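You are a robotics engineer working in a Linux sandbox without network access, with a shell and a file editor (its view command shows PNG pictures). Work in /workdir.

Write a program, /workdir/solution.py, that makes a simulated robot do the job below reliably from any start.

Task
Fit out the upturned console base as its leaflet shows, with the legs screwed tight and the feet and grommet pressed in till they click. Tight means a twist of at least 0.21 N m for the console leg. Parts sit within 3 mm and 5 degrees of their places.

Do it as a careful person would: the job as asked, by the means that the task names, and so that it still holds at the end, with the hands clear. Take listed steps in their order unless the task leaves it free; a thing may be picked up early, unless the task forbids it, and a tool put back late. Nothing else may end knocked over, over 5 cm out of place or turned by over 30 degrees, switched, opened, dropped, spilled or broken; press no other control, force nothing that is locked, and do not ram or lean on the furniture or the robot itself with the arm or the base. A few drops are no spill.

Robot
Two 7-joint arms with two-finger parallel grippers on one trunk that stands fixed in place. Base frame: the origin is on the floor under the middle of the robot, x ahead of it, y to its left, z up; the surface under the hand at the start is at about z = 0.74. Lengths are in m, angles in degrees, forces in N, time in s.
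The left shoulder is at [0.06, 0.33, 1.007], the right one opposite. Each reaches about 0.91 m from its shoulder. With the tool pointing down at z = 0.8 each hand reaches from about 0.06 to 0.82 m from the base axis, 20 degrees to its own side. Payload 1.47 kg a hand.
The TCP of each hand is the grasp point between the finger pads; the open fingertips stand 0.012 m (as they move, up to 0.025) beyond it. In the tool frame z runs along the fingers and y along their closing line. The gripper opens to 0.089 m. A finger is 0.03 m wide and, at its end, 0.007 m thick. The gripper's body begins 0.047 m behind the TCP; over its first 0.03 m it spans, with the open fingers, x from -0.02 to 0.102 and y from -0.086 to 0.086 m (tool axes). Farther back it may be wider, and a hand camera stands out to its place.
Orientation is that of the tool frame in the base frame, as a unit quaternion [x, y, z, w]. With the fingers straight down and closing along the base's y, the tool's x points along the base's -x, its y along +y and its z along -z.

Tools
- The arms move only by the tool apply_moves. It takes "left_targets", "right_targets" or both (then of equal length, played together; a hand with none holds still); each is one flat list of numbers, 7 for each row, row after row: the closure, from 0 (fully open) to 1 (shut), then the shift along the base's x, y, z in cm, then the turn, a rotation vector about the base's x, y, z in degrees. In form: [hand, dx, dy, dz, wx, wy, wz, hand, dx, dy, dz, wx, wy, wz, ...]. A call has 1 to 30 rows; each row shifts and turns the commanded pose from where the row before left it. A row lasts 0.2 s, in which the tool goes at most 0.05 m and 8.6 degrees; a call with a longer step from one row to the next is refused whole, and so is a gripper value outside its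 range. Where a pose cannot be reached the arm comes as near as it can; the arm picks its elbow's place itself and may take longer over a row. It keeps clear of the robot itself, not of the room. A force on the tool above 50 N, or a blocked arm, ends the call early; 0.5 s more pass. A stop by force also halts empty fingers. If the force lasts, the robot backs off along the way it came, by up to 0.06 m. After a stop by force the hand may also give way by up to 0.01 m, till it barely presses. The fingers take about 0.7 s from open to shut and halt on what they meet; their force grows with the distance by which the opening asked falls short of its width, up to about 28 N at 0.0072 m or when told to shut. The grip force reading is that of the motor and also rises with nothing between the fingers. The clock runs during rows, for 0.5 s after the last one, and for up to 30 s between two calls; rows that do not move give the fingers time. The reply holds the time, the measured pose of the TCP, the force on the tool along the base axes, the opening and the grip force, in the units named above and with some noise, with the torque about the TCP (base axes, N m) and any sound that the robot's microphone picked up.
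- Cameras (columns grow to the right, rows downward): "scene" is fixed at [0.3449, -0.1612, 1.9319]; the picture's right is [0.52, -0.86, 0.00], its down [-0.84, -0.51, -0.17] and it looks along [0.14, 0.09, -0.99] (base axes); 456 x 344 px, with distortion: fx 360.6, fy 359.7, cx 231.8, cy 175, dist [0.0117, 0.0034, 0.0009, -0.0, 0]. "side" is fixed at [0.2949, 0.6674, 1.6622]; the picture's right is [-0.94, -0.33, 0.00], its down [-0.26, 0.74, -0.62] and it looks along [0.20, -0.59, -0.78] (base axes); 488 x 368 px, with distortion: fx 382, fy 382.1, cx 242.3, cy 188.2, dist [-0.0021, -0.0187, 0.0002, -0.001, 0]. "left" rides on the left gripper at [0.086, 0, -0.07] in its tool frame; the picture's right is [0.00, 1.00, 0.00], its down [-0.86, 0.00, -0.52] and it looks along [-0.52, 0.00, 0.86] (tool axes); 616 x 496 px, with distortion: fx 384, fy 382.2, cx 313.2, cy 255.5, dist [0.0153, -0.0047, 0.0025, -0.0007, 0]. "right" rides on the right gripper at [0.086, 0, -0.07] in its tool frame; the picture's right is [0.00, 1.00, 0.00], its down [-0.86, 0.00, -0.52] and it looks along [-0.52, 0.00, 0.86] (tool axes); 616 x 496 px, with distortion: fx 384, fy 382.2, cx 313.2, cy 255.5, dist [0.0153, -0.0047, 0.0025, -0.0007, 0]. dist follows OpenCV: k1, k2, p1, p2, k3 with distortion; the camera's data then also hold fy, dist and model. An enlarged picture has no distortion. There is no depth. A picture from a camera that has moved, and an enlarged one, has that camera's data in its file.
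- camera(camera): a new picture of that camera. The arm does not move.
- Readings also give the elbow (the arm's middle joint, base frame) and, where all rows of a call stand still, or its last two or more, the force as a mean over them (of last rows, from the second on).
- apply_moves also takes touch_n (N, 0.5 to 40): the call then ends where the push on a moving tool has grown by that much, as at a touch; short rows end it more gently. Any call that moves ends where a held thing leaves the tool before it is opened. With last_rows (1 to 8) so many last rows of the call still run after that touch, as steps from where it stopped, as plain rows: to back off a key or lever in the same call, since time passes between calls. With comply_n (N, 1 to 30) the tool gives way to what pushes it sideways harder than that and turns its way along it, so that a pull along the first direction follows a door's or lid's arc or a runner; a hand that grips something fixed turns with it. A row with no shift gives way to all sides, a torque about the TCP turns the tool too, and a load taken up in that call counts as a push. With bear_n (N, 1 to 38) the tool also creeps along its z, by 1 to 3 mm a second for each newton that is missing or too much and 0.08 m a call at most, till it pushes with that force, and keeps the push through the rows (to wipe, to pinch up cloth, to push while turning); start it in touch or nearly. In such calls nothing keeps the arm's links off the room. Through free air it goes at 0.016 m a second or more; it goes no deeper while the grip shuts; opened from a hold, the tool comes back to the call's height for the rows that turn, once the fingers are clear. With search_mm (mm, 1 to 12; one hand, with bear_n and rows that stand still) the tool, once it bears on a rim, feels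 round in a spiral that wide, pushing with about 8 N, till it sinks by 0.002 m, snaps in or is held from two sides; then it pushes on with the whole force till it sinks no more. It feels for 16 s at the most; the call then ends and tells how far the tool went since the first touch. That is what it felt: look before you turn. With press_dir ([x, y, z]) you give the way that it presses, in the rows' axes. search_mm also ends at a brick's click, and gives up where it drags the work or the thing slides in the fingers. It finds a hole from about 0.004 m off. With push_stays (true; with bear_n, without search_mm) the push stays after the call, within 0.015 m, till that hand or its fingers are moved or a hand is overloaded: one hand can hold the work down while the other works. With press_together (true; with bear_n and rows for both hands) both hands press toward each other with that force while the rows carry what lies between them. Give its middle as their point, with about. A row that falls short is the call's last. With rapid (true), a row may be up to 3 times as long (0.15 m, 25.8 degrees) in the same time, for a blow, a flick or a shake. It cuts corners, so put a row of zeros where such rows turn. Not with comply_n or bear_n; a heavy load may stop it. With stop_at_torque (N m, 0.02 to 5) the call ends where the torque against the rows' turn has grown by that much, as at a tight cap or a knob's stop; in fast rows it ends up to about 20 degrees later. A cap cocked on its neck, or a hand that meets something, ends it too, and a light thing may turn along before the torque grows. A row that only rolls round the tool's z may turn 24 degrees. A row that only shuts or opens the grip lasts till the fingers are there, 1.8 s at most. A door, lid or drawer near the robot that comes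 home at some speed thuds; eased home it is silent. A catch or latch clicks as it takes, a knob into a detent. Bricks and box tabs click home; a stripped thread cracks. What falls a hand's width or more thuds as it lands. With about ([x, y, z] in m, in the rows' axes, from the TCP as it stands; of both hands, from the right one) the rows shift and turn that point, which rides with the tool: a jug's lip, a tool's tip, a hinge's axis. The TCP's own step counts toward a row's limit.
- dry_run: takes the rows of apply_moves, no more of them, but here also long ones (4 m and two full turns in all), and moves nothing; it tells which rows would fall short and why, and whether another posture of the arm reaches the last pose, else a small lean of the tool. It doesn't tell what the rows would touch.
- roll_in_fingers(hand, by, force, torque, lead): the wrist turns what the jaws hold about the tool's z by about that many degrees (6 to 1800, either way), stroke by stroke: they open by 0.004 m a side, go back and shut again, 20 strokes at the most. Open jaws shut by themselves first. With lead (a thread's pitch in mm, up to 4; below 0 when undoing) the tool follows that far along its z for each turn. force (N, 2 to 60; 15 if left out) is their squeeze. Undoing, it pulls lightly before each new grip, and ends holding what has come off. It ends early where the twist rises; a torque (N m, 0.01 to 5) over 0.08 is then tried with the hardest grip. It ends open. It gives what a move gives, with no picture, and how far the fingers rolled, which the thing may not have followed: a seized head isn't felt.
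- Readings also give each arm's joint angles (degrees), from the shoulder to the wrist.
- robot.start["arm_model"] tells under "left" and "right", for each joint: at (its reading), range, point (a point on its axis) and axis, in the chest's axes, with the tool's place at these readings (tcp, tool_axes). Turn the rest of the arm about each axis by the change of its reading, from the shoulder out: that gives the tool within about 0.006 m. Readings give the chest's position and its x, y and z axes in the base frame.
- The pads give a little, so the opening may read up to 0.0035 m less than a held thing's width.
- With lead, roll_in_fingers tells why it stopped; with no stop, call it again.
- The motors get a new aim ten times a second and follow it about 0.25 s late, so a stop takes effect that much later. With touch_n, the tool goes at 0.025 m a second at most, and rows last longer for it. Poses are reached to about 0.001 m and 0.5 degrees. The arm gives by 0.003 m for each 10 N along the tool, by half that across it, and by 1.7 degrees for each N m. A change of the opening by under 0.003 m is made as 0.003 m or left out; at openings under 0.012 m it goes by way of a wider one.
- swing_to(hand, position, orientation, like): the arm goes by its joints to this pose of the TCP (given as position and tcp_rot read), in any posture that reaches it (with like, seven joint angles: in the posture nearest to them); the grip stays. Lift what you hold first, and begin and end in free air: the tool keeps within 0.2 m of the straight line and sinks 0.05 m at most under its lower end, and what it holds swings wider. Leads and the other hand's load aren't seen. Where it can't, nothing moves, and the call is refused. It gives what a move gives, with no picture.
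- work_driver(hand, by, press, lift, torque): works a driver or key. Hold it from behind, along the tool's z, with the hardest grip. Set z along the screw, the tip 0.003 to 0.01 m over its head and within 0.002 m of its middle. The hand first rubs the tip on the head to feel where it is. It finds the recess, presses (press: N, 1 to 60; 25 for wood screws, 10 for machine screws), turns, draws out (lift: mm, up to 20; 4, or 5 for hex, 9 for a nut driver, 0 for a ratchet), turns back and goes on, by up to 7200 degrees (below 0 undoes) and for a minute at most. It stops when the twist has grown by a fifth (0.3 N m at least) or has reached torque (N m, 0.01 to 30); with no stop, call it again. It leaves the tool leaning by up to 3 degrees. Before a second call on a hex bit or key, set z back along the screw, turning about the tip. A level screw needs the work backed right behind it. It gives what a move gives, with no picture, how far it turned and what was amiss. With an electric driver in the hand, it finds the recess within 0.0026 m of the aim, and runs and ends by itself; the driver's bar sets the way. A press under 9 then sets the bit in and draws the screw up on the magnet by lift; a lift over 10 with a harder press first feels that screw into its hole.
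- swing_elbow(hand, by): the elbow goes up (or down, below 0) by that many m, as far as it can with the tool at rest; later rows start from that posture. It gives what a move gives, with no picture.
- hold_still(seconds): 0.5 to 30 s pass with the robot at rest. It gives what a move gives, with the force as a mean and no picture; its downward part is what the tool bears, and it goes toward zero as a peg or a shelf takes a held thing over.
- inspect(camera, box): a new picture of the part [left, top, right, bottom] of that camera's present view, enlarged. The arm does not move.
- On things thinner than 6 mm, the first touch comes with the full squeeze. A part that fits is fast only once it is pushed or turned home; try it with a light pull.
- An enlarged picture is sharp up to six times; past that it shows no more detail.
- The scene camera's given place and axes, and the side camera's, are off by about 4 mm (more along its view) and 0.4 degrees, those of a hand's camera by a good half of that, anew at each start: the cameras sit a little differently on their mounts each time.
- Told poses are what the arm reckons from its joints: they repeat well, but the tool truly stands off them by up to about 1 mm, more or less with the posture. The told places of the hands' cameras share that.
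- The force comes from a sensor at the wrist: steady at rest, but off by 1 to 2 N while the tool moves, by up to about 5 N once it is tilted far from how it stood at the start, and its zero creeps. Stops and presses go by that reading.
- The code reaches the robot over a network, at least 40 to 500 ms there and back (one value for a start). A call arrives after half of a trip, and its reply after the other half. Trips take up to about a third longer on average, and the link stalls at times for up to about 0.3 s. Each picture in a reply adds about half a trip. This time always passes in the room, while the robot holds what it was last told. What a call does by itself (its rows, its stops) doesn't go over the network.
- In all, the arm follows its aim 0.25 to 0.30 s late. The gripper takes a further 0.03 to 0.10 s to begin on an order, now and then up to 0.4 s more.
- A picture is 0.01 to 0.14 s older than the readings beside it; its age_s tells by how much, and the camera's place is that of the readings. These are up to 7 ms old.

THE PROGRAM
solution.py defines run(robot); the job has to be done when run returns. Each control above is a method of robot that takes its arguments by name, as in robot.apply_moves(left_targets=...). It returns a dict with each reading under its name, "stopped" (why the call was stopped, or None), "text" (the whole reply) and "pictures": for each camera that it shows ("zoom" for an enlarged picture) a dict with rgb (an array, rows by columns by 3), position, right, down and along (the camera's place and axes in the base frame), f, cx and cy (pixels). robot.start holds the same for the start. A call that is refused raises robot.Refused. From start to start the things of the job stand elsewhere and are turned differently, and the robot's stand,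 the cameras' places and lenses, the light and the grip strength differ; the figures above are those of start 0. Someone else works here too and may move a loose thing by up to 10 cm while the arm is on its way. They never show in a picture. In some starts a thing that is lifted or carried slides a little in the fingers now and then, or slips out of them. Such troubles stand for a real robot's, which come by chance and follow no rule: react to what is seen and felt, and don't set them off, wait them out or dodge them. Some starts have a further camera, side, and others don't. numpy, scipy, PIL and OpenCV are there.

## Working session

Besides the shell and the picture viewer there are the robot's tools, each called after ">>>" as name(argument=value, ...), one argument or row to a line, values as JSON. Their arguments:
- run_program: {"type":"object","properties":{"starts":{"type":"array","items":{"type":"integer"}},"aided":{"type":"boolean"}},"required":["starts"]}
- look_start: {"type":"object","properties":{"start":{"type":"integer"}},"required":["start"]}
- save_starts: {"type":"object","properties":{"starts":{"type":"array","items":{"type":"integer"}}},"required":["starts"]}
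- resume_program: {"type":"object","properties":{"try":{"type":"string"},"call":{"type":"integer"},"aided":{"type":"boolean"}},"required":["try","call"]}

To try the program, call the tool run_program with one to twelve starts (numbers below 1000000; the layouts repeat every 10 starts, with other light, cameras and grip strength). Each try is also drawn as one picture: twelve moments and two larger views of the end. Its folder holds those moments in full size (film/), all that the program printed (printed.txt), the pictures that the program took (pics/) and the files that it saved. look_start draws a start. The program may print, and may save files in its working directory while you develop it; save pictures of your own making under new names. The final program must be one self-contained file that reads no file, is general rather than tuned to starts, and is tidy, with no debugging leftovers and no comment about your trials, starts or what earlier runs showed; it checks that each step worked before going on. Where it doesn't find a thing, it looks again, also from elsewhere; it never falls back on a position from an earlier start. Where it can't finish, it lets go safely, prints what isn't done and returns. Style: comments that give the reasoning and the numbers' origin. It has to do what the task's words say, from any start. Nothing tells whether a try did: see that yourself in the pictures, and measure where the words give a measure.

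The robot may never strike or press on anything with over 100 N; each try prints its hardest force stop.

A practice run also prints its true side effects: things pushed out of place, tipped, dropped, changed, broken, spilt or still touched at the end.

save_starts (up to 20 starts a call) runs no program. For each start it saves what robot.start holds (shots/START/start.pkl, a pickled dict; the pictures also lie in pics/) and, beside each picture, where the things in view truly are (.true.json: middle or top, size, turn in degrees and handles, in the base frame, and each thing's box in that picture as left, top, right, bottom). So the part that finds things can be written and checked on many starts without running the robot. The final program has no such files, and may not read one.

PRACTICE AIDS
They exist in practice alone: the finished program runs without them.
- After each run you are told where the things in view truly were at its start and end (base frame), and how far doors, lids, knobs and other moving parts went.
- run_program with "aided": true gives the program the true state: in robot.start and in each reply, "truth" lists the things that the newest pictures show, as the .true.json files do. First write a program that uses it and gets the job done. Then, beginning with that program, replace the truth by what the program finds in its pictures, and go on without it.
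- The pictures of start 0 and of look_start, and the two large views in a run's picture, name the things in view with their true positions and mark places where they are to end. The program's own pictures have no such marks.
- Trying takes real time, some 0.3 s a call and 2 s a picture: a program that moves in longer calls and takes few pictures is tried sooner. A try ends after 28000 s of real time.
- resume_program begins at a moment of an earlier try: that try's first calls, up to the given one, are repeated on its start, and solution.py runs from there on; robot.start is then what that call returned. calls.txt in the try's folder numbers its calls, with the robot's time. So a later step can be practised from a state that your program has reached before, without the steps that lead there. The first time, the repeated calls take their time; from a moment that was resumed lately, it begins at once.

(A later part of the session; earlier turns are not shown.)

```bash
cd /workdir && cat src/a_geom.py src/b_shapes.py src/e_hand.py
```

```text
import itertools
from collections import Counter
from contextlib import suppress
from dataclasses import dataclass
from functools import cache, cached_property

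import cv2
import numpy as np
from scipy import ndimage
from scipy.optimize import least_squares
from scipy.spatial import ConvexHull
from scipy.spatial.transform import Rotation

MM = 0.001
UP = np.array([0.0, 0.0, 1.0])


# ---------------------------------------------------------------- poses (4 x 4 matrices)

def shift(x=0.0, y=0.0, z=0.0):
    pose = np.eye(4)
    pose[:3, 3] = x, y, z
    return pose


def turn(x=0.0, y=0.0, z=0.0):
    """A turn by a rotation vector in degrees."""
    pose = np.eye(4)
    pose[:3, :3] = cv2.Rodrigues(np.radians([x, y, z]))[0]
    return pose


def frame(origin, axes):
    """The pose with this origin and these x, y and z axes, which may be rounded."""
    return shift(*origin) @ turn(*Rotation.from_matrix(np.transpose(axes)).as_rotvec(degrees=True))


def inverse(pose):
    return np.linalg.inv(pose)


def carry(pose, points):
    """Points (n x 3) in the frame that the pose, or each of a stack of poses, is given in."""
    return points @ np.swapaxes(pose[..., :3, :3], -1, -2) + pose[..., None, :3, 3]


def step_between(start, end):
    """The shift (m) and the rotation vector (degrees), in base axes, from one pose to another."""
    twist = Rotation.from_matrix(end[:3, :3] @ start[:3, :3].T).as_rotvec(degrees=True)
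    return end[:3, 3] - start[:3, 3], twist


def apart(one, other):
    """The distance (m) and the angle (degrees) between two poses."""
    return np.linalg.norm(step_between(one, other), axis=1)


def heading_of(pose):
    return np.degrees(np.arctan2(pose[1, 0], pose[0, 0]))


def tilt_of(pose):
    return np.degrees(np.arccos(np.clip(pose[..., 2, 2], -1, 1)))


def lattice(x, y, z):
    """All combinations of these coordinates (mm), as points."""
    return np.array(list(itertools.product(x, y, z))) * MM


def downward(x, y, z, heading, lean=0.0):
    """A tool pose with the fingers down and the camera's side toward the heading.
    A lean above 0 swings the fingers toward the heading, which raises the camera."""
    return shift(x, y, z) @ turn(z=heading) @ turn(y=-lean) @ turn(x=180)


# ---------------------------------------------------------------- shapes

def lathe(*profile, at=(0, 0)):
    """The corners of a round body about z, from (radius, height) pairs in mm."""
    angles = np.linspace(0, 2 * np.pi, 48 if profile[0][0] > 10 else 16, endpoint=False)
    return np.array([[at[0] + radius * np.cos(a), at[1] + radius * np.sin(a), height]
                     for radius, height in profile for a in angles]) * MM


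def skin(solids, spacing):
    """Points all over the surfaces of convex solids, about this far apart."""
    points = []
    for corners in solids:
        for triangle in corners[ConvexHull(corners).simplices]:
            steps = int(np.ptp(triangle, axis=0).max() / spacing) + 1
            shares = [(a, b, steps - a - b) for a in range(steps + 1) for b in range(steps + 1 - a)]
            points.append(shares @ triangle / steps)
    points = np.vstack(list(solids) + points)
    return points[np.unique(np.rint(points / spacing), axis=0, return_index=True)[1]]


def faces_of(corners):
    """The planes (outward normal, offset) that bound a convex solid."""
    return np.unique(ConvexHull(corners).equations.round(6), axis=0)


def in_sight(points, eye, solids, swell):
    """Which points the eye sees past these convex solids, given by their planes and swollen by this much."""
    seen = np.ones(len(points), bool)
    for planes in solids:
        outside = points[seen] @ planes[:, :3].T + planes[:, 3] - swell
        rate = (eye - points[seen]) @ planes[:, :3].T + 1e-12
        enters = np.where(rate < 0, -outside / rate, 0).max(axis=1)
        leaves = np.where(rate > 0, -outside / rate, 1).min(axis=1)
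        seen[seen] = enters >= leaves
    return seen


class Shape:
    """A union of convex solids, with the rims of its holes, as points along its edges."""

    def __init__(self, solids, rims=(), spacing=3 * MM):
        self.solids, self.planes, rows = solids, list(map(faces_of, solids)), []

        def add(start, end, one_face, other_face):
            length = np.linalg.norm(end - start)
            count = max(1, round(length / spacing))
            for share in (np.arange(count) + 0.5) / count:
                rows.append([start + share * (end - start), (end - start) / length, one_face, other_face])

        for corners in solids:
            hull = ConvexHull(corners)
            for face, neighbours in enumerate(hull.neighbors):
                for opposite, other in enumerate(neighbours):
                    normals = hull.equations[[face, other], :3]
                    if other > face and normals[0] @ normals[1] < 0.9999:
                        add(*corners[np.delete(hull.simplices[face], opposite)], *normals)
        for rim, facing in rims:
            for start, end in zip(rim, np.roll(rim, 1, axis=0)):
                add(start, end, facing * UP, facing * UP / 2)
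        self.points, self.tangents, *self.faces = np.swapaxes(rows, 0, 1)
        self.sharp = np.sum(self.faces[0] * self.faces[1], axis=1) < 0.75
        self.corners = np.vstack(solids)

    @cached_property
    def surface(self):
        return skin(self.solids, 6 * MM)

    def edges(self, eye):
        """Which edge points an eye at this place sees, and which of them lie on a solid's outline."""
        rays = eye - self.points
        one, other = (np.sum(normals * rays, axis=1) > 0 for normals in self.faces)
        seen = np.flatnonzero((one != other) | (one & self.sharp))
        if len(self.planes) > 1:
            # Shrunk a little, the solids do not hide their own edges.
            seen = seen[in_sight(self.points[seen], eye, self.planes, -0.1 * MM)]
        return seen, (one != other)[seen]

    def lowest(self, pose):
        return carry(pose, self.corners)[:, 2].min()

    def resting(self, pose, height):
        """The pose, raised or lowered till the shape rests on a level at that height."""
        return shift(z=height - self.lowest(pose)) @ pose


STUDS = [(x, y) for x in (45, -45) for y in (95, -95)]
BASE = Shape([lattice((-90, 90), (-140, 140), (-0.2, 0))] + [lathe((4, 0), (4, 24), at=stud) for stud in STUDS],
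             [(lathe((18.2, 0)), 1)]
             + [(lathe((3.3, 0), at=(x, y + side)), 1) for x, y in STUDS for side in (-22, 22)], spacing=6 * MM)
SHAPES = {
    'grommet': Shape([lathe((22, 2), (22, 11)), lathe((16, -11), (18, -9), (18, 2))],
                     [(lathe((14, 11)), 1), (lathe((14, -11)), -1)]),
    'plate': Shape([lattice((-31, 31), (-19, 19), (-3.5, 1.5)), lathe((14, 1.5), (14, 10.5))]
                   + [lathe((2, -10.5), (3, -9.5), (3, -3.5), at=(x, 0)) for x in (-22, 22)],
                   [(lathe((4.4, 10.5)), 1), (lathe((4.4, -3.5)), -1)]),
    'leg': Shape([lathe((16, -30), (16, -18)), lathe((16, -18), (16, 28), (14, 30))],
                 [(lathe((4.3, -30)), -1), (lathe((9.1, 30)), 1)]),
    'plinth': Shape([lattice((-135, 135), (-6, 6), (-31, 31))]
                    + [lathe((20.5, -8), (20.5, 2), at=(x, 37.5)) for x in (-95, 95)]
                    + [lattice((x - 8, x + 8), (6, 18.5), (-8, 2)) for x in (-95, 95)]
                    + [lattice((x - 15, x + 15), (6, 7.5), (-16, 10)) for x in (-95, 95)],
                    [(lathe((16.5, 5 * up - 3), at=(x, 37.5)), up) for x in (-95, 95) for up in (1, -1)], spacing=6 * MM),
    'foot': Shape([lathe((21, -1), (21, 9), (19, 11)), lathe((7, -11), (8, -10), (8, -1))]),
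}


# ---------------------------------------------------------------- the hand and its grips

WIDEST = 0.0888
# The jaws open at least this many mm wider than a part to pass over it.
PLAY = 10
CAMERA = frame([0.086, 0, -0.07], [[0, 1, 0], [-0.856, 0, -0.517], [-0.517, 0, 0.856]])
# The gripper's body, the box on its back, the camera on its strut and the wrist, each about 3 mm oversize.
PALM = [np.vstack([lattice((-21, 21), (-54, 54), [-46]), lattice((-39, 39), (-52, 52), [-150])]),
        lattice((-58, -33), (-18, 18), (-118, -72)),
        np.vstack([lattice([x], (-17, 17), [z]) for x, z in ((99, -59), (112, -83), (30, -130), (30, -108), (71, -76))]),
        lathe((42, -288), (50, -150))]


def fingertip(opening):
    """How far the fingertips stand beyond the TCP. The fingers ride on 55 mm links, which
    gives the stated 12 mm when open and 25 mm at the most."""
    return np.sqrt(0.055 ** 2 - (opening / 2 - 0.009) ** 2) - 0.030


def finger_solids(opening):
    """Pad, back and linkage of each finger, in the tool frame, as measured in side views."""
    half, tip = opening / 2 / MM, fingertip(opening) / MM
    finger = [lattice((-15, 15), (half, half + 7), (tip - 39, tip)),
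              lattice((-8, 8), (half + 7, half + 13.5), (tip - 45, tip - 9)),
              np.vstack([lattice((-14.5, 14.5), (half + 2, half + 18), (tip - 56, tip - 41)),
                         lattice((-14.5, 14.5), (13, 30), (-60, -50))]),
              np.vstack([lattice((-7, 7), (half + 8, half + 20), (tip - 56, tip - 42)),
                         lattice((-7, 7), (45, 54 + 0.75 * half), (tip - 75, tip - 65))])]
    return [corners * [1, side, 1] for corners in finger for side in (1, -1)]


@cache
def hand_points(millimetres):
    """Points all over the hand at this opening."""
    return np.vstack([skin(finger_solids(millimetres * MM), 4 * MM), skin(PALM, 11 * MM)])


@dataclass(eq=False)
class Grip:
    tool: np.ndarray  # the tool's pose in the part's frame
    width: int  # mm between the pads
    opening: int  # mm between the pads on the way in
    bite: float  # mm that the tips pass the middle of what they pinch
    pitch: int  # degrees between the fingers and the way down into the part's seat
    fitting: bool  # whether the part can go into its seat in this grip


ROUND, ALONG, ACROSS = range(-180, 180, 15), (0, 180), (90, 270)
RINGS = [(-95, 37.5, -3), (95, 37.5, -3)]
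# Where each kind can be pinched: whether it can be fitted so, width, places, headings, pitches and bites.
# A part is fitted straight from above, with the tips 1.5 mm or more clear of what they would meet.
# A board is held off its middle, so that the camera sees a ring.
PINCHES = {
    'grommet': [(True, 44, [(0, 0, 6.5)], ROUND, [0], [2.5]),
                (False, 44, [(0, 0, 6.5)], ROUND, ROUND, [3, 7, 12])],
    'plate': [(True, 28, [(0, 0, 6)], ROUND, [0], [3]),
              (False, 38, [(0, 0, -1)], ALONG, ROUND, [-8, -6, -4, -2, 0, 3, 6, 10]),
              (False, 62, [(0, 0, -1)], ACROSS, ROUND, [-8, -6, -4, -2, 0, 3, 6, 10])],
    'leg': [(True, 32, [(0, 0, 18)], ROUND, [0], [4, 8, 13]),
            (False, 32, [(0, 0, 14), (0, 0, 3), (0, 0, -12)], ROUND, ROUND, [3, 7, 12])],
    'plinth': [(True, 12, [(30, 0, 20)], [0], [0], [8, 14]),
               (True, 12, [(-30, 0, 20)], [180], [0], [8, 14]),
               (False, 12, [(-30, 0, 20), (30, 0, 20)], ALONG, [-20, 0, 20], [8]),
               (False, 12, [(-30, 0, -20), (30, 0, -20)], ALONG, [180], [4, 12]),
               (False, 41, RINGS, [90], range(-135, 0, 15), [7, 12]),
               (False, 41, RINGS, [270], range(15, 136, 15), [7, 12])],
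    'foot': [(True, 42, [(0, 0, 5)], ROUND, [0], [2.5, 4, 8, 12]),
             (False, 42, [(0, 0, 5)], ROUND, ROUND, [3, 7, 12])],
}


@cache
def grips_for(kind):
    return [Grip(downward(*np.multiply(place, MM), heading, pitch) @ shift(z=bite * MM - fingertip(width * MM)),
                 width, width + play, bite, pitch, fitting)
            for fitting, width, *choices in PINCHES[kind]
            for place, heading, pitch, bite, play in itertools.product(*choices, (PLAY, 2 * PLAY))
            if bite > 0 or 30 <= abs(pitch) <= 150]


def second_grips(kind, hold, width):
    """The fitting grips that the other hand can take while one holds the part, the deepest first."""
    holder = [ConvexHull(corners).equations
              for corners in PALM + finger_solids(width * MM) + finger_solids((width + PLAY) * MM)]
    free = []
    for grip in grips_for(kind):
        if grip.fitting and grip.opening == grip.width + PLAY:
            points = carry(inverse(hold) @ grip.tool, hand_points(grip.opening)[::2])
            if all((points @ planes[:, :3].T + planes[:, 3]).max(axis=1).min() > 3 * MM for planes in holder):
                free.append(grip)
    return sorted(free, key=lambda grip: -grip.bite)
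```

```bash
cd /workdir && cat src/f_arm.py src/g_plan.py
```

```text
# ---------------------------------------------------------------- the arms

class Trouble(Exception):
    """A step went wrong in a way that a new look and a new try may mend."""


class Arm:
    def __init__(self, robot, name, sounds):
        self.robot, self.name, self.side = robot, name, 1 if name == 'left' else -1
        self.reply, self.closure, self.sounds = robot.start, 0.0, sounds
        # What calibration finds: the camera's seat and colour cast, and the base as this arm reckons it.
        self.mount, self.white, self.base = np.eye(4), np.ones(3), None
        # The part in the fingers, and the tool's pose in that part's frame.
        self.part = self.hold = None

        model, chest = robot.start['arm_model'][name], frame(robot.start['chest position'], robot.start['chest axes'])
        self.zero, self.range = np.array(model['at']), np.array(model['range'])
        self.points = carry(chest, np.array(model['point']))
        self.axes = np.array(model['axis']) @ chest[:3, :3].T
        self.axes /= np.linalg.norm(self.axes, axis=1, keepdims=True)
        self.home = chest @ frame(model['tcp'], model['tool_axes'])
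        # Parked, the hand is above all that stands on the bench and out of the other arm's way.
        self.parked = downward(0.40, self.side * 0.33, 1.05, 0)

    def chain(self, angles):
        """For rows of joint angles: the tool's poses, and a point on each joint's axis and that axis."""
        pose = np.tile(np.eye(4), (len(angles), 1, 1))
        points, axes = [], []
        for point, axis, change in zip(self.points, self.axes, np.radians(angles - self.zero).T):
            points.append(pose[:, :3, :3] @ point + pose[:, :3, 3])
            axes.append(pose[:, :3, :3] @ axis)
            joint = np.tile(np.eye(4), (len(angles), 1, 1))
            joint[:, :3, :3] = Rotation.from_rotvec(np.outer(change, axis)).as_matrix()
            joint[:, :3, 3] = point - joint[:, :3, :3] @ point
            pose = pose @ joint
        return pose @ self.home, np.stack(points, 1), np.stack(axes, 1)

    def solve(self, poses, angles):
        """Joint angles near the given ones that reach the poses, and whether they do. The third joint stays."""
        angles, used = np.array(angles, float), [0, 1, 3, 4, 5]
        for _ in range(14):
            tool, points, axes = self.chain(angles)
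            error = np.c_[poses[:, :3, 3] - tool[:, :3, 3], 0.25 * (poses[:, :3, 2] - tool[:, :3, 2])]
            slopes = np.concatenate([np.cross(axes, tool[:, None, :3, 3] - points),
                                     0.25 * np.cross(axes, tool[:, None, :3, 2])], 2)[:, used]
            change = np.linalg.solve(slopes @ slopes.transpose(0, 2, 1) + 2e-5 * np.eye(5), slopes @ error[..., None])
            change = np.degrees(change[..., 0])
            angles[:, used] += change / np.maximum(1, np.abs(change).max(1, keepdims=True) / 25)
        tool, points, axes = self.chain(angles)
        across = np.sum(np.cross(tool[:, :3, 0], poses[:, :3, 0]) * axes[:, 6], 1)
        roll = np.degrees(np.arctan2(across, np.sum(tool[:, :3, 0] * poses[:, :3, 0], 1)))
        angles[:, 6] = (angles[:, 6] + roll + 180) % 360 - 180
        inside = np.all((angles > self.range[:, 0] + 3) & (angles < self.range[:, 1] - 3), 1)
        return angles, inside & (np.linalg.norm(error, axis=1) < 0.5 * MM)

    def wall_gap(self, angles, bench):
        """How far elbow, forearm and wrist stay from the wall, as balls on the arm's outer side."""
        _, points, axes = self.chain(angles)
        elbow, wrist = points[:, 3], points[:, 4]
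        balls = [(elbow + self.side * 0.085 * axes[:, 3], 0.06), (wrist + self.side * 0.04 * axes[:, 5], 0.045),
                 (0.8 * wrist + 0.2 * elbow + self.side * 0.07 * axes[:, 5], 0.04), (wrist, 0.055)]
        return np.min([middle[:, 1] - radius for middle, radius in balls], axis=0) - bench.wall

    def postures(self, poses, bench):
        """Joint angles for working at each of these poses, and the strain of that: infinite where the arm can't."""
        poses = np.reshape(poses, (-1, 4, 4))
        angles, strain = np.zeros((len(poses), 7)), np.full(len(poses), np.inf)
        wrists = poses[:, :3, 3] - 0.247 * poses[:, :3, 2]
        # Past these lines the arm would come near the other, parked one, or near the trunk.
        todo = np.flatnonzero((np.minimum(self.side * wrists[:, 1], self.side * poses[:, 1, 3]) > -0.14) & (wrists[:, 0] > 0.24))
        for swivel in (0, -35, 35):
            if len(todo) == 0:
                break
            reach = wrists[todo] - self.points[1]
            guess = np.tile([0.0, 15, swivel, 100, 0, 65, 0], (len(todo), 1))
            guess[:, 0] = np.degrees(np.arctan2(reach[:, 1], reach[:, 0])) * self.axes[0, 2] - swivel
            found, reached = self.solve(poses[todo], guess)
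            # Short straight moves from there need room at each joint's ends, a bent elbow and a bent wrist.
            reached &= np.all((found > self.range[:, 0] + 14) & (found < self.range[:, 1] - 14), axis=1)
            reached &= (found[:, 3] > 36) & (found[:, 5] > 12)
            clear = self.wall_gap(found, bench) > 0.015
            cost = np.abs(found[:, [4, 6]]) @ [1 / 90, 1 / 180] + 1 / np.maximum(found[:, [3, 5]], 1) @ [60, 20]
            angles[todo], strain[todo] = found, np.where(reached & clear, cost, np.inf)
            todo = todo[reached & ~clear]
        return angles, strain

    def read(self, what):
        return np.array(self.reply[f'{self.name}_{what}'])

    @property
    def pose(self):
        return frame(self.read('position'), Rotation.from_quat(self.read('tcp_rot')).as_matrix().T)

    @property
    def opening(self):
        return float(self.read('grip_width'))

    @property
    def held(self):
        """The pose of the part in the fingers."""
        return self.pose @ inverse(self.hold)

    def body(self):
        """Points all over the hand and what it holds, in the tool frame."""
        points = hand_points(round(self.opening / MM))
        return np.vstack([points, carry(inverse(self.hold), self.part.shape.surface)]) if self.part else points

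    def call(self, control, may_stop=False, **arguments):
        """Runs a control, notes what was heard, and tells whether it was stopped."""
        self.reply = control(**arguments)
        self.sounds.extend(line for line in self.reply['text'].splitlines() if line.startswith('heard'))
        LOGCALL(self, control, arguments)
        # The thinnest thing that is gripped is 12 mm.
        if self.part and (self.opening < 6 * MM or 'left the' in (self.reply['stopped'] or '')):
            kind, self.part = self.part.kind, None
            raise Trouble(f'the {kind} slipped out of the {self.name} hand')
        if self.reply['stopped'] and not may_stop:
            raise Trouble(self.reply['stopped'])
        return bool(self.reply['stopped'])

    def rows(self, steps, **options):
        """Plays steps (m and degrees, base axes), each as one row; a guarded or bearing call may stop early."""
        for first in range(0, len(steps), 30):
            rows = [[self.closure, *(100 * step[:3]), *step[3:]] for step in np.array(steps[first:first + 30], float)]
            if self.call(self.robot.apply_moves, bool(options), **{f'{self.name}_targets': np.ravel(rows).tolist()}, **options):
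                return True
        return False

    def move(self, goal, speed=0.12, **options):
        """Goes straight to the goal."""
        offset, twist = step_between(self.pose, goal)
        count = int(np.ceil(max(np.linalg.norm(offset) / (0.2 * speed), np.linalg.norm(twist) / 8) - 0.005))
        return self.rows([np.r_[offset, twist] / count for _ in range(count)], **options)

    def bear(self, newtons, seconds, **options):
        """Pushes along the tool with this force."""
        self.rows([np.zeros(6)] * round(seconds / 0.2), bear_n=newtons, **options)

    def jaws(self, opening):
        closure = float(np.clip(1 - opening / WIDEST, 0, 1))
        if closure != self.closure:
            self.closure = closure
            self.rows([np.zeros(6)])

    def rest(self):
        """Lets the arm come to rest: at the end of a fast move it is still a millimetre or two behind."""
        self.call(self.robot.hold_still, seconds=0.5)

    def swing_to(self, pose, angles):
        self.call(self.robot.swing_to, hand=self.name, position=pose[:3, 3].tolist(),
                  orientation=Rotation.from_matrix(pose[:3, :3]).as_quat().tolist(), like=angles.tolist())

    def travel(self, goal, bench):
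        """Goes up into free air, swings over, and comes down to the goal; goes straight if that is near."""
        # Free air begins above the height of a plinth board, wherever someone may have put one.
        relief = np.maximum(bench.relief(), bench.level + 0.062)
        near, far, body = widened(relief, 0.01), widened(relief, 0.024), self.body()

        def in_the_clear(pose, room):
            while (found := headroom(far, pose, body)[0]) < room - 1e-4:
                # Only the wall is too high to rise above.
                pose = (shift(y=0.01) if found < -0.5 else shift(z=room - found)) @ pose
            return pose

        def swing(pose, angles, splits):
            way = np.linspace(self.read('joint angles'), angles, 25)
            path = self.chain(way)[0]
            bow = np.linalg.norm(path[:, :3, 3] - np.linspace(path[0, :3, 3], path[-1, :3, 3], 25), axis=1).max()
            sag = min(path[0, 2, 3], path[-1, 2, 3]) - path[:, 2, 3].min()
            gaps = self.wall_gap(way, bench)
            # swing_to itself allows a bow of 0.2 m and a sag of 0.05 m.
            if bow < 0.17 and sag < 0.04 and headroom(near, path, body).min() > 0.004 and gaps.min() >= min(gaps[0], gaps[-1], 0.008):
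                # A long swing may be refused where its halves are not.
                with suppress(self.robot.Refused):
                    return self.swing_to(pose, angles)
            if splits == 0:
                raise Trouble(f'the {self.name} arm finds no free way')
            via = in_the_clear(path[12], 0.03)
            options, reached = self.solve(np.array([via] * 3), way[12] + np.outer([0, -20, 20], [-1, 0, 1, 0, 0, 0, 0]))
            swing(via, options[np.argmax(np.minimum(self.wall_gap(options, bench), 0.015) + reached)], splits - 1)
            swing(pose, angles, splits - 1)

        angles, strain = self.postures(goal, bench)
        if not np.isfinite(strain[0]):
            raise Trouble(f'the {self.name} arm does not reach {goal[:3, 3].round(3)}')
        if np.any(apart(self.pose, goal) > (0.06, 20)):
            over = in_the_clear(goal, 0.015)
            self.move(in_the_clear(self.pose, 0.015))
            swing(over, self.solve(over[None], angles)[0][0], 4)
            self.rest()
        self.move(goal)

    def look(self, at=None):
        """A view of the hand's camera; enlarged round these points, if any are given."""
        self.rest()
        if at is None:
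            reply = self.robot.camera(camera=self.name)
        else:
            lens = self.robot.start['pictures'][self.name]
            local = carry(inverse(self.pose @ CAMERA), at)
            pixels = local[:, :2] / np.maximum(local[:, 2:], 0.01) * lens['f'] + [lens['cx'], lens['cy']]
            size = np.array(lens['rgb'].shape[1::-1])
            half = size / 2 * np.clip(np.max((np.ptp(pixels, axis=0) + 80) / size), 0.3, 1)
            middle = np.clip((pixels.min(axis=0) + pixels.max(axis=0)) / 2, half, size - half)
            reply = self.robot.inspect(camera=self.name, box=np.r_[middle - half, middle + half].astype(int).tolist())
        picture, = reply['pictures'].values()
        fingers = [carry(self.pose, corners) for corners in finger_solids(self.opening)]
        LOGPIC(self, picture, fingers, reply)
        # The picture's own place differs by a millimetre or so from what follows from the tool's told pose.
        # Going by the tool keeps what is seen and where the hand is sent in one frame.
        return View(picture, self.pose @ CAMERA, fingers, self.mount, self.white)


# ---------------------------------------------------------------- planning

@dataclass(eq=False)
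class Seat:
    kind: str
    place: np.ndarray  # the part's pose in the base's frame once it is home
    entry: float  # how far above that it begins to go in
    rest: float  # how far above that it stops until it is pressed or screwed

    def __str__(self):
        x, y = self.place[:2, 3]
        return ' '.join(['far'] * int(x > 0) + ['near'] * int(x < 0) + ['left'] * int(y > 0) + ['right'] * int(y < 0) + [self.kind])


def leaflet_seats():
    """The seats in the leaflet's order. The heights follow from the shapes: a plate's boss ends 14 mm above
    the base and a leg 60 mm above that; a leg has 5 mm of thread, and a click takes about 1.5 mm."""
    def over_studs(kind, height, entry, rest):
        return [Seat(kind, shift(x * MM, y * MM, height * MM) @ turn(z=90), entry * MM, rest * MM)
                for x, y in sorted(STUDS, key=lambda stud: stud[1])]

    boards = [Seat('plinth', shift(side * 82.5 * MM, 0, 31 * MM) @ turn(z=side * 90), 51 * MM, 0) for side in (1, -1)]
    return ([Seat('grommet', shift(z=-2 * MM), 13 * MM, 1.5 * MM)] + over_studs('plate', 3.5, 24, 0)
            + over_studs('leg', 44, 10, 5) + boards + over_studs('foot', 75, 10, 1.5))


class Planner:
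    """Chooses how to get a part to a seat. A gripped part goes on by one of three routes: into the seat,
    upright onto the bench to be gripped anew, or into the other hand."""

    def __init__(self, bench, arms, seat):
        self.bench, self.arms, self.seat, self.reliefs = bench, arms, seat, {}

    def crowding(self, tool, width, opening, without=None):
        """A cost for how near the hand comes to other things on its way in to this pose; infinite if it meets one."""
        if without not in self.reliefs:
            self.reliefs[without] = [widened(self.bench.relief(without), margin * MM) for margin in (2, 6, 10, 20)]
        way = [tool @ shift(z=-back) for back in (0, 0.015, 0.03, 0.05, 0.09)]
        for heights, cost in zip(self.reliefs[without], (np.inf, 3, 1, 0.3)):
            if headroom(heights, tool, hand_points(width))[0] < MM or headroom(heights, way, hand_points(opening)).min() < MM:
                return cost
        return 0

    def easiest(self, poses, hands, costs=0.0, without=None):
        """Of these poses of a part, the one that is easiest for the hands (arm, hold, width) on it, or None."""
        poses = np.reshape(poses, (-1, 4, 4))
        costs = costs + sum(arm.postures(poses @ hold @ shift(z=-back), self.bench)[1] / 2
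                            for arm, hold, _ in hands for back in (0, 0.06))
        least, best = np.inf, None
        for index in np.argsort(costs):
            if costs[index] >= least:
                break
            cost = costs[index] + sum(self.crowding(poses[index] @ hold, width, width + PLAY, without) for _, hold, width in hands)
            if cost < least:
                least, best = cost, poses[index]
        return best

    def into_seat(self, arm, part, hold, width):
        """The part's pose at home, turned as suits the arm."""
        home = arm.base @ self.seat.place
        # The bench's map and this arm's own reckoning differ a little in height.
        slack = shift(z=2 * MM)
        pose = self.easiest([slack @ home @ turn(z=spin) for spin in SPINS.get(self.seat.kind, ROUND)], [(arm, hold, width)], without=part)
        return None if pose is None else inverse(slack) @ pose

    def onto_bench(self, arm, part, hold, width, lie=np.eye(4)):
        """A pose on a free spot of the bench, near the seat and in reach of an arm that serves the seat."""
        free = self.bench.bare & (self.bench.relief(part) < self.bench.level + MM)
        room = (ndimage.distance_transform_edt(free) * CELL)[::10, ::10]
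        spots, room = GRID[::10, ::10][room > 0.035], room[room > 0.035]
        home = self.bench.base @ self.seat.place
        from_above = [downward(*spot[:2], self.bench.level + 0.07, 0) for spot in [home[:3, 3], *spots]]
        strains = np.array([other.postures(from_above, self.bench)[1] for other in self.arms])
        costs = np.min(strains[:, :1] + strains[:, 1:], axis=0) / 2
        costs += 4 * np.linalg.norm(spots[:, :2] - home[:2, 3], axis=1) - 40 * np.minimum(room, 0.07)

        ground, poses, fares = widened(~free, 0.012) * 2, [], []
        for index in np.argsort(costs)[:40]:
            turned = np.array([part.shape.resting(shift(*spots[index]) @ turn(z=spin) @ lie, self.bench.level) for spin in ROUND])
            fitting = turned[headroom(ground, turned, part.shape.surface) > 0]
            poses, fares = poses + list(fitting), fares + [costs[index]] * len(fitting)
        return self.easiest(poses, [(arm, hold, width)], np.array(fares), part)

    def into_other_hand(self, arm, part, hold, width):
        """A pose between the arms at which the hands face each other evenly, and the other hand's grip."""
        other, = (one for one in self.arms if one is not arm)
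        grips = second_grips(part.kind, hold, width)
        for grip in grips[::1 + len(grips) // 8]:
            facing = Rotation.align_vectors([[0, -arm.side, 0]], [hold[:3, 2] - grip.tool[:3, 2]])[0].as_rotvec(degrees=True)
            poses = [shift(0.42, 0, self.bench.level + height) @ turn(y=roll) @ turn(*facing)
                     for height in (0.14, 0.2) for roll in ROUND]
            pose = self.easiest(poses, [(arm, hold, width), (other, grip.tool, grip.width)], without=part)
            if pose is not None:
                return pose, other, grip
        return None

    def options(self, arm, part):
        """The grips that this arm reaches on the part, each with its routes and a first estimate of the cost."""
        grips = grips_for(part.kind)
        tools = part.pose @ np.array([grip.tool for grip in grips])
        lean, slope = 180 - tilt_of(tools), np.degrees(np.arcsin(np.clip(np.abs(tools[:, 2, 1]), 0, 1)))
        usable = np.flatnonzero((lean < 65) & (slope < 40))
        strains = sum(arm.postures(tools[usable] @ shift(z=-back), self.bench)[1] / 2 for back in (0, 0.09))
        for index, strain in zip(usable, strains):
            grip = grips[index]
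            cost = (strain + (lean[index] / 60) ** 2 + (slope[index] / 25) ** 2
                    - 0.12 * grip.bite - 0.03 * (grip.opening - grip.width))
            if grip.fitting:
                yield cost, grip, Planner.into_seat
            if abs(grip.pitch) <= 60:
                yield cost + 6 + (grip.pitch / 60) ** 2, grip, Planner.onto_bench
            if abs(grip.pitch) >= 75:
                yield cost + 11 - abs(grip.pitch) / 90, grip, Planner.into_other_hand

    def choose(self, arms, parts, bias):
        """The cheapest arm, part, grip and route. Bias adds a cost for a part and the tool's pose on it."""
        options = [(cost + bias(part, part.pose @ grip.tool), arm, part, grip, route)
                   for arm in arms for part in parts for cost, grip, route in self.options(arm, part) if cost < np.inf]
        least, best, works = np.inf, None, {}
        for cost, arm, part, grip, route in sorted(options, key=lambda option: option[0]):
            if cost >= least:
                break
            # Grips that differ only by a turn about a round part's axis go on alike.
            case = arm, route, grip.width, tuple(grip.tool[slice(3) if part.kind in SPINS else 2].round(4).flat)
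            if works.get(case, True):
                cost += self.crowding(part.pose @ grip.tool, grip.width, grip.opening, part)
                if cost < least and case not in works:
                    works[case] = route(self, arm, part, grip.tool, grip.width) is not None
                if cost < least and works[case]:
                    least, best = cost, (arm, part, grip, route)
        if best is None:
            raise Trouble(f'no {self.seat.kind} is ' + ('in reach' if parts else 'to be seen'))
        LOG('choose', self.seat, best[0].name, DESC(best[1].pose), best[3].__name__, f'cost {least:.1f}', GRIP(best[2], best[1]), len(works))
        return best
```

```bash
cd /workdir && cat src/c_vision.py src/d_bench.py
```

```text
# ---------------------------------------------------------------- pictures

COLOURS = 'green', 'wood', 'brass', 'red', 'dark', 'light'


def sample(image, pixels):
    """The image's values at these pixels (rows x columns x 2); zero outside it."""
    return cv2.remap(image, pixels.astype(np.float32), None, cv2.INTER_LINEAR)


class View:
    """A picture of a hand's camera, without distortion, with the fingers masked out."""

    def __init__(self, picture, told, fingers, mount, white):
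        self.lens = np.array([[picture['f'], 0, picture['cx']],
                              [0, picture.get('fy', picture['f']), picture['cy']], [0, 0, 1]])
        self.told, self.camera, self.fingers = told, told @ mount, list(map(faces_of, fingers))
        self.eye = self.camera[:3, 3]
        rgb = picture['rgb'] if 'dist' not in picture else cv2.undistort(picture['rgb'], self.lens, picture['dist'])
        self.rgb = (rgb / white).astype(np.float32)
        self.zoom = picture['f'] / 384

        hidden = self.silhouette(fingers, np.eye(4))
        hidden[[0, -1]] = hidden[:, [0, -1]] = 1
        self.clear = 1 - cv2.dilate(hidden, np.ones((int(9 * self.zoom),) * 2)).astype(np.float32)

        # Slopes of brightness and of two colour differences, relative to the local brightness.
        # Colour counts more: a grey foot is about as bright as the green bench.
        red, green, blue = cv2.split(self.rgb)
        blur = 0.9 * self.zoom ** 0.5
        grey = (red + green + blue) / 3
        layers = cv2.merge([cv2.GaussianBlur(grey, (0, 0), blur),
                            cv2.GaussianBlur(2.5 * (green - (red + blue) / 2), (0, 0), 1.5 * blur),
                            cv2.GaussianBlur(0.7 * (red - blue), (0, 0), 1.5 * blur)])
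        self.level = cv2.GaussianBlur(grey, (0, 0), 3 * blur) + 20
        self.slopes = [cv2.Sobel(layers, -1, *order, scale=1 / 8) for order in ((1, 0), (0, 1))]

    @cached_property
    def colours(self):
        """A mask for each of COLOURS. The limits lie between the materials' log colour ratios once
        the base is made white: bench (0.11, 0.05), plywood (0.06, 0.5), brass (0.37, 1.2),
        grommet and plinth (-0.02, 0.45), steel and black or grey plastic (0, 0)."""
        red, green, blue = cv2.split(np.log(cv2.GaussianBlur(self.rgb, (0, 0), 1.5) + 8))
        tint, warmth = green - (red + blue) / 2, red - blue
        bench, grey = (tint > 0.05) & (warmth < 0.28), (tint <= 0.05) & (warmth < 0.22)
        # Light is told from dark by the bench or, where that is out of view, by the white base.
        light = green > (np.median(green[bench]) + 0.25 if bench.mean() > 0.05 else np.percentile(green, 90) - 0.45)
        return np.dstack([bench, (tint > 0.03) & (tint < 0.17) & (warmth >= 0.28), (tint >= 0.17) & (warmth > 0.6),
                          (tint <= 0.03) & (warmth >= 0.22), grey & ~light, grey & light]).astype(np.float32)

    def project(self, points):
        """The pixels of these points, and how many pixels a metre spans there."""
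        local = (points - self.eye) @ self.camera[:3, :3]
        depth = np.maximum(local[..., 2], 0.005)
        return local[..., :2] / depth[..., None] * self.lens.diagonal()[:2] + self.lens[:2, 2], self.lens[0, 0] / depth

    def shows(self, points):
        return sample(self.clear, self.project(points)[0][None])[0] > 0.9

    def silhouette(self, solids, pose):
        mask = np.zeros(self.rgb.shape[:2], np.uint8)
        for corners in solids:
            pixels = self.project(carry(pose, corners))[0]
            cv2.fillConvexPoly(mask, cv2.convexHull(pixels.round().astype(np.int32)), 1)
        return mask

    def edges(self, shape, pose):
        """The shape's edge points that this view shows: place, pixel, scale, the edge's
        normal in the picture, and whether the point lies on an outline."""
        seen, outline = shape.edges((self.eye - pose[:3, 3]) @ pose[:3, :3])
        points = carry(pose, shape.points[seen])
        pixels, scale = self.project(points)
        along = self.project(points + MM * shape.tangents[seen] @ pose[:3, :3].T)[0] - pixels
        length = np.linalg.norm(along, axis=1)
        normals = along[:, ::-1] * [1, -1] / (length[:, None] + 1e-9)
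        keep = self.shows(points)
        # Where the fingers are in the picture, a point may still lie in front of them.
        masked = ~keep & np.all((pixels > 8) & (pixels < np.array(self.clear.shape[::-1]) - 8), axis=1)
        if masked.any():
            keep[masked] = in_sight(points[masked], self.eye, self.fingers, 1.5 * MM)
        keep &= length > 0.25 * MM * scale
        return points[keep], pixels[keep], scale[keep], normals[keep], outline[keep]

    def contrast(self, pixels, normals, outline):
        """At pixels (n x m x 2): the slope across each of the n edges, and how surely (0 to 1)
        an edge of that direction lies there."""
        right, down = (sample(slope, pixels) for slope in self.slopes)
        # Brightness counts less on outlines, where shadows and the sheen of round things would mislead.
        gains = np.where(outline[:, None, None], [0.45, 1, 1], [1, 0.5, 1])
        u, v = (np.float32(part[:, None, None] * gains) for part in normals.T)
        across, along = np.sum((right * u + down * v) ** 2, axis=2), np.sum((right * v - down * u) ** 2, axis=2)
        # The grain of a picture gives slopes of about 1 % a pixel.
        grain = (0.01 * sample(self.level, pixels) / self.zoom ** 0.5) ** 2
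        return np.sqrt(across), across / (across + 4 * along + grain + 1e-6)

    def match(self, pixels, scale, normals, outline, reach):
        """How far along its normal (m) each edge point is from the likeliest edge, and how sure that edge is."""
        steps = np.linspace(-2.5, 2.5, 21)
        width = np.maximum(reach * scale, 0.7)
        probes = pixels[:, None] + (width[:, None] * steps)[..., None] * normals[:, None]
        slope, sure = self.contrast(probes, normals, outline)
        before, here, after = slope[:, :-2], slope[:, 1:-1], slope[:, 2:]
        merit = sure[:, 1:-1] * (here >= before) * (here > after) * np.exp(-steps[1:-1] ** 2 / 4)
        best = np.arange(len(pixels)), np.argmax(merit * here ** 0.3, axis=1)
        between = (before[best] - after[best]) / (2 * (before[best] + after[best] - 2 * here[best]) - 1e-9)
        return (steps[best[1] + 1] + 0.25 * np.clip(between, -1, 1)) * width / scale, merit[best]


def fit(shape, pose, views, give, reaches=(3, 2, 1.3, 0.8, 0.6, 0.6), pivot=np.eye(4)):
    """Moves the shape's edges onto those in the views, looking less far (mm) in each round.
    Give is how far the pose may be off (mm, degrees) along and about the axes of the pivot, a frame
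    on the shape. Returns the pose and the share of its edges that the views bear out."""
    spring = 0.6 * MM / (np.array(give) * np.repeat([MM, np.pi / 180], 3))
    gone, support = np.zeros(6), 0.0
    for reach in reaches:
        hinge, rows, gaps, merits, weights = pose @ pivot, [], [], [], []
        for view in views:
            points, pixels, scale, normals, outline = view.edges(shape, pose)
            if len(points) < 10:
                continue
            gap, merit = view.match(pixels, scale, normals, outline, reach * MM)
            slant = np.sum(normals * (pixels - view.lens[:2, 2]), axis=1) / view.lens[0, 0]
            way = np.c_[normals, -slant] @ view.camera[:3, :3].T @ hinge[:3, :3]
            rows.append(np.c_[way, np.cross(carry(inverse(hinge), points), way)])
            gaps.append(gap), merits.append(merit), weights.append(np.where(outline, 1, 0.5))
        if not rows:
            return pose, 0.0
        rows, gaps, merits, weights = map(np.concatenate, (rows, gaps, merits, weights))
        change = np.zeros(6)
        for _ in range(4):
            trust = weights * merits / (1 + ((gaps - rows @ change) / (0.5 * reach * MM)) ** 2)
            change = np.linalg.solve(rows.T * trust @ rows + np.diag(spring ** 2),
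                                     rows.T * trust @ gaps - spring ** 2 * gone)
        gone += change
        pose = hinge @ shift(*change[:3]) @ turn(*np.degrees(change[3:])) @ inverse(pivot)
        support = np.average(merits, weights=weights)
    return pose, support


def search(shape, poses, offsets, views, keep=2):
    """Tries each pose at each offset, and returns those that put most of the edges on edges."""
    tried = []
    for pose in poses:
        score = np.zeros(len(offsets))
        for view in views:
            edges = view.edges(shape, pose)
            points, _, _, normals, outline = (values[::1 + len(values) // 60] for values in edges)
            if len(points):
                score += view.contrast(view.project(points[:, None] + offsets)[0], normals, outline)[1].mean(axis=0)
        tried.append((score.max(), shift(*offsets[score.argmax()]) @ pose))
    return [pose for _, pose in sorted(tried, key=lambda item: -item[0])[:keep]]


def calibrate(views, base):
    """The camera's true seat on its mount and the base's pose, from views of the base with the
    hand turned in different ways. The base lies level, at a height that is known from touch."""
    sightings = []
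    for view in views:
        pose, support = fit(BASE, base, [view], reaches=(6, 4, 3, 2, 1.3, 0.8, 0.6, 0.6), give=(10, 10, 5, 1, 1, 3))
        if support > 0.55:
            points, pixels, scale = view.edges(BASE, pose)[:3]
            sightings.append((view, carry(inverse(pose), points[::5]), pixels[::5], scale[::5, None]))

    def poses(x):
        return shift(*x[:3] * MM) @ turn(*x[3:6]), base @ shift(*x[6:8] * MM) @ turn(z=x[8])

    def misfit(x):
        mount, placed = poses(x)
        # The told seat is off by about 2.5 mm and 0.25 degrees.
        errors = [0.5 * x[:3] / 2.5, 0.5 * x[3:6] / 0.25]
        for view, points, pixels, scale in sightings:
            moved = carry(view.camera @ inverse(view.told @ mount) @ placed, points)
            errors.append(np.ravel((view.project(moved)[0] - pixels) / scale / MM))
        return np.concatenate(errors)

    result = least_squares(misfit, np.zeros(9), loss='soft_l1', f_scale=0.5)
    return (*poses(result.x), len(sightings), np.std(result.fun))


# ---------------------------------------------------------------- the bench

CELL = 2 * MM
GRID = np.dstack(np.meshgrid(np.arange(0.0, 1.1, CELL), np.arange(-0.8, 0.8, CELL), 0.0, indexing='ij'))
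JIG = Shape([lattice((-106, 106), (-156, 156), (-30, -6))], spacing=1.0)

# The ways a part can lie, as turns about its own x, the likely ones first. They follow from the
# shapes: a plate tips from its pins onto a long edge, a foot from its stem onto its rim.
RESTS = {'grommet': ((0, 180), (72, 90)),
         'plate': ((0, 23, -23), (180, 120, -120, 90, -90)),
         'leg': ((90,), (0, 180)),
         'plinth': ((0,), (180, -22, -154, 90, -90)),
         'foot': ((0, 180), (35, 90))}
PAINT = {'grommet': ['red'], 'plate': ['dark', 'light'], 'leg': ['brass', 'dark', 'light', 'red'],
         'plinth': ['red', 'dark', 'light'], 'foot': ['dark', 'light']}
# The turns about its own z that leave a part as it is; the other kinds are round.
SPINS = {'plate': (0, 180), 'plinth': (0,)}
# Beliefs in a part: enough to go by, and enough to look no further.
LIKELY, SURE = 0.45, 0.63


@dataclass(eq=False)
class Part:
    kind: str
    pose: np.ndarray
    fitted: bool = False

    @property
    def shape(self):
        return SHAPES[self.kind]


def cells(points):
    """The index of the grid cell under each point."""
    index = np.rint((points[..., :2] - GRID[0, 0, :2]) / CELL).astype(int)
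    return index[..., 0].clip(0, GRID.shape[0] - 1), index[..., 1].clip(0, GRID.shape[1] - 1)


def widened(heights, margin):
    size = 2 * round(margin / CELL) + 1
    return cv2.dilate(heights.astype(np.float32), cv2.getStructuringElement(cv2.MORPH_ELLIPSE, (size, size)))


def patches(mask):
    """The convex outline (column, row) of each connected patch of a grid mask, the largest first."""
    contours = cv2.findContours(mask.astype(np.uint8), cv2.RETR_EXTERNAL, cv2.CHAIN_APPROX_SIMPLE)[0]
    return sorted(map(cv2.convexHull, contours), key=cv2.contourArea, reverse=True)


def rectangle(outline, height):
    """The rectangle round a patch: its pose, with x along it, its length and its width."""
    (column, row), (width, length), angle = cv2.minAreaRect(outline)
    middle = GRID[0, 0] + [row * CELL, column * CELL, height]
    return shift(*middle) @ turn(z=90 * (width > length) - angle), max(width, length) * CELL, min(width, length) * CELL


def plan_view(views, height):
    """For each colour, the share of the views that show it over each cell at this height.
    The views agree on a thing only at its true height."""
    total, count = np.zeros((*GRID.shape[:2], len(COLOURS)), np.float32), 1e-6
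    for view in views:
        pixels = view.project(GRID + height * UP)[0]
        shown = sample(view.clear, pixels)[..., None]
        total, count = total + shown * sample(view.colours, pixels), count + shown
    return dict(zip(COLOURS, np.moveaxis(total / count, 2, 0)))


def stamp(heights, shape, pose):
    """Raises a height map to the top of the shape."""
    for corners, planes in zip(shape.solids, shape.planes):
        rows, columns = cells(carry(pose, corners))
        window = slice(rows.min(), rows.max() + 1), slice(columns.min(), columns.max() + 1)
        planes = planes @ inverse(pose)
        rise = planes[:, 2] + 1e-9
        crossing = -(GRID[window] @ planes[:, :3].T + planes[:, 3]) / rise
        top, bottom = crossing[..., rise > 0].min(axis=2), crossing[..., rise < 0].max(axis=2)
        heights[window] = np.maximum(heights[window], np.where(top > bottom, top, 0))


def headroom(heights, poses, points):
    """For each pose, how far the points that it carries stay above a height map."""
    def lowest(poses, points):
        placed = carry(poses, points)
        return (placed[..., 2] - heights[cells(placed)]).min(axis=1)

    poses = np.reshape(poses, (-1, 4, 4))
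    room = lowest(poses, points[::13])
    # Only poses that a few of the points have not ruled out are worth all of them.
    for batch in np.array_split(np.flatnonzero(room > 0), 1 + len(poses) // 200):
        room[batch] = lowest(poses[batch], points)
    return room


def belief(part, support, views):
    """How well (0 to 1) the views bear a part out: half by the support of its edges,
    half by how much more of its colours lies within its outline than just round it."""
    within, around = [], []
    for view in views:
        mask = view.silhouette(part.shape.solids, part.pose)
        band = cv2.dilate(mask, np.ones((round(15 * view.zoom),) * 2)) - cv2.dilate(mask, np.ones((3, 3)))
        within.append(view.colours[mask * view.clear > 0])
        around.append(view.colours[band * view.clear > 0])
    if min(sum(map(len, within)), sum(map(len, around))) == 0:
        return 0.0
    excess = np.vstack(within).mean(axis=0) - np.vstack(around).mean(axis=0)
    return (support + sum(max(0, excess[COLOURS.index(name)]) for name in PAINT[part.kind])) / 2


def best_views(views, points):
    """The three views that show most of these points, and from nearest."""
    shown = [view for view in views if view.shows(points).mean() > 0.4]
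    return sorted(shown, key=lambda view: np.linalg.norm(view.eye - points.mean(axis=0)) - view.shows(points).mean())[:3]


class Bench:
    """What lies where: the fixed things as a height map, and the parts."""

    def __init__(self, base):
        self.base, self.parts = base, []
        self.level, self.wall = JIG.lowest(base), -np.inf
        self.fixed = np.full(GRID.shape[:2], self.level, np.float32)
        self.bare = self.open = np.ones(GRID.shape[:2], bool)

    def relief(self, without=None):
        heights = self.fixed.copy()
        for part in self.parts:
            if part is not without:
                stamp(heights, part.shape, part.pose)
        return heights

    def loose(self, kind):
        return [part for part in self.parts if part.kind == kind and not part.fitted]

    def settle(self, part):
        """Evens out the scatter of a fit: a part that is within 4 degrees of upright or level is so,
        and it does not sink into what it lies on. A round part's x is laid level."""
        axis, tilt = part.pose[:3, 2], tilt_of(part.pose)
        heading = np.degrees(np.arctan2(axis[0], -axis[1]))
        spin = 0 if part.kind not in SPINS else heading_of(turn(x=-tilt) @ turn(z=-heading) @ part.pose)
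        square = 90 * round(tilt / 90)
        pose = shift(*part.pose[:3, 3]) @ turn(z=heading) @ turn(x=square if abs(tilt - square) < 4 else tilt) @ turn(z=spin)
        body = carry(pose, part.shape.solids[0])
        sunk = max(self.level - part.shape.lowest(pose), self.fixed[cells(body)].min() - body[:, 2].min())
        part.pose = shift(z=max(0, sunk - MM)) @ pose

    def map_fixtures(self, views):
        ground, trays = plan_view(views, self.level), plan_view(views, self.level + 14 * MM)
        top = cv2.fillConvexPoly(np.zeros(GRID.shape[:2], np.uint8), patches(ground['green'] > 0.5)[0], 1) > 0
        heights = np.zeros(GRID.shape[:2], np.float32)
        for outline in patches(ndimage.binary_opening(top & (trays['wood'] > 0.6))):
            # Trays are 12 mm high, the small block and the rails 16 mm; anything smaller is a stain.
            area = cv2.contourArea(outline) * CELL ** 2
            if area > 0.03 ** 2:
                cv2.fillConvexPoly(heights, outline, 0.012 if area > 0.1 ** 2 else 0.016)
        for outline in patches((heights > 0) & (trays['dark'] + trays['light'] > 0.3)):
            # Steel pegs stand 8 mm out of the trays.
            if cv2.contourArea(outline) * CELL ** 2 < 0.011 ** 2:
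                cv2.circle(heights, np.rint(outline.mean(axis=(0, 1))).astype(int).tolist(), 2, 0.020, -1)

        # The leaflet is the one wide thing behind the base. It leans back by 28 degrees and is 0.28 m high.
        covered = top & (ground['green'] + ground['wood'] < 0.3) & (GRID[..., 0] > self.base[0, 3] + 0.15)
        leaflet = np.maximum.accumulate(ndimage.binary_opening(covered, np.ones((15, 75))), axis=0)
        heights = np.maximum(heights, np.minimum(1.9 * CELL * np.cumsum(leaflet, axis=0), 0.3))
        # A wall stands 10 mm from the bench's right end.
        self.wall = np.median(GRID[0, np.argmax(top[top.any(axis=1)], axis=1), 1]) - 0.010
        heights[:, GRID[0, :, 1] < self.wall] = 2.0

        self.fixed = heights + self.level
        stamp(self.fixed, JIG, self.base)
        stamp(self.fixed, BASE, self.base)
        self.open = widened(~top | leaflet, 8 * MM) == 0
        self.bare = self.open & (self.fixed < self.level + MM)

    def find_parts(self, views, counts):
        """Finds the loose parts anew: patches of their colours tell where to look, their edges how they lie."""
        self.parts = [part for part in self.parts if part.fitted]
        plans = [plan_view(views, self.level + height * MM) for height in (12, 26, 42, 64)]
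        on_base = np.zeros(GRID.shape[:2])
        stamp(on_base, JIG, self.base)
        for plan in plans:
            # Glare can make a dark part look light; on the white base only dark tells.
            plan['grey'] = plan['dark'] + plan['light'] * (on_base == 0)

        for plan in (plans[3], plans[0]):
            strips = [rectangle(outline, 0) for outline in patches(self.vacant() & (plan['red'] > 0.55))[:6]]
            self.explain([pose for pose, length, _ in strips if length > 0.2], ['plinth'], views, counts)
        for colour, size, share, kinds in (('brass', 8, 0.06, ['leg']), ('red', 15, 0.1, ['grommet']),
                                           ('grey', 14, 0.18, ['foot', 'plate'])):
            blobs = [cv2.GaussianBlur(marks, (0, 0), size * MM / CELL) - cv2.GaussianBlur(marks, (0, 0), 3 * size * MM / CELL)
                     for marks in np.array([plan[colour] for plan in plans[:3]]) * self.vacant()]
            blobs = np.max(blobs, axis=0)
            peaks = (blobs > share) & (blobs == widened(blobs, 0.016))
            self.explain([shift(*spot) for spot in GRID[peaks][np.argsort(-blobs[peaks])[:12]]], kinds, views, counts)

    def explain(self, spots, kinds, views, counts):
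        """Adds the parts that lie at these spots: first the plain cases, then, while
        parts are missing, those that lie in an odd way or are poorly seen."""
        def missing():
            return [kind for kind in kinds if sum(part.kind == kind for part in self.parts) < counts[kind]]

        def add(score, part, limit):
            if score > limit and part.kind in missing() and all(
                    np.linalg.norm(part.pose[:3, 3] - other.pose[:3, 3]) > 0.022 for other in self.parts):
                self.settle(part)
                self.parts.append(part)
                LOG('found', part.kind, round(score, 2), DESC(part.pose))
            elif limit == LIKELY and score > 0.38 and part not in self.parts: LOG('  dropped', part.kind, round(score, 2), DESC(part.pose))

        guesses = [(0.0, None)] * len(spots)
        for odd, (index, spot) in itertools.product((0, 1), enumerate(spots)):
            if guesses[index][0] <= SURE:
                tried = [self.identify(kind, tilt, spot, views) for kind in missing() for tilt in RESTS[kind][odd]]
                guesses[index] = max([guesses[index]] + tried, key=lambda guess: guess[0])
                add(*guesses[index], SURE)
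        for guess in sorted(guesses, key=lambda guess: -guess[0]):
            add(*guess, LIKELY)

    def vacant(self):
        """Where a part that isn't known yet may lie."""
        return self.open & (widened(self.relief() > self.fixed, 4 * MM) == 0)

    def identify(self, kind, tilt, spot, views):
        """How a part of this kind and tilt would best explain a patch of colour, and the belief in it."""
        shape = SHAPES[kind]
        ground = self.fixed[cells(carry(spot, lattice(range(-24, 25, 8), range(-24, 25, 8), [0])))]
        low, high = np.percentile(np.minimum(ground, self.level + 0.035), [10, 90])
        # Stems and pins sink up to 13 mm into the holes of trays and block.
        rises = np.arange(max(self.level, low - 13 * MM), high + 3 * MM, 4 * MM) / MM
        span = np.arange(-18, 19, 3) if kind in ('leg', 'plinth') else np.arange(-9, 10, 3)
        headings = {'plinth': (-1.5, 0, 1.5, 178.5, 180, 181.5),
                    'plate': range(0, 180, 12)}.get(kind, range(0, 360, 10) if tilt % 180 else [0])
        # The patch marks a leg's brass end, and the middle of the other parts.
        poses = [shape.resting(spot @ turn(z=heading) @ turn(x=tilt) @ shift(z=24 * MM * (kind == 'leg')), 0)
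                 for heading in headings]
        views = best_views(views, carry(shift(z=high) @ poses[0], shape.points))
        guesses = []
        for pose in search(shape, poses, lattice(span, span, rises), views):
            pose, support = fit(shape, pose, views, give=(5, 5, 5, 3, 3, 10))
            part = Part(kind, pose)
            sunk = max(0, rises[0] - 3 - shape.lowest(pose) / MM)
            guesses.append((belief(part, support, views) - 0.03 * sunk, part))
        return max(guesses, key=lambda guess: guess[0])
```

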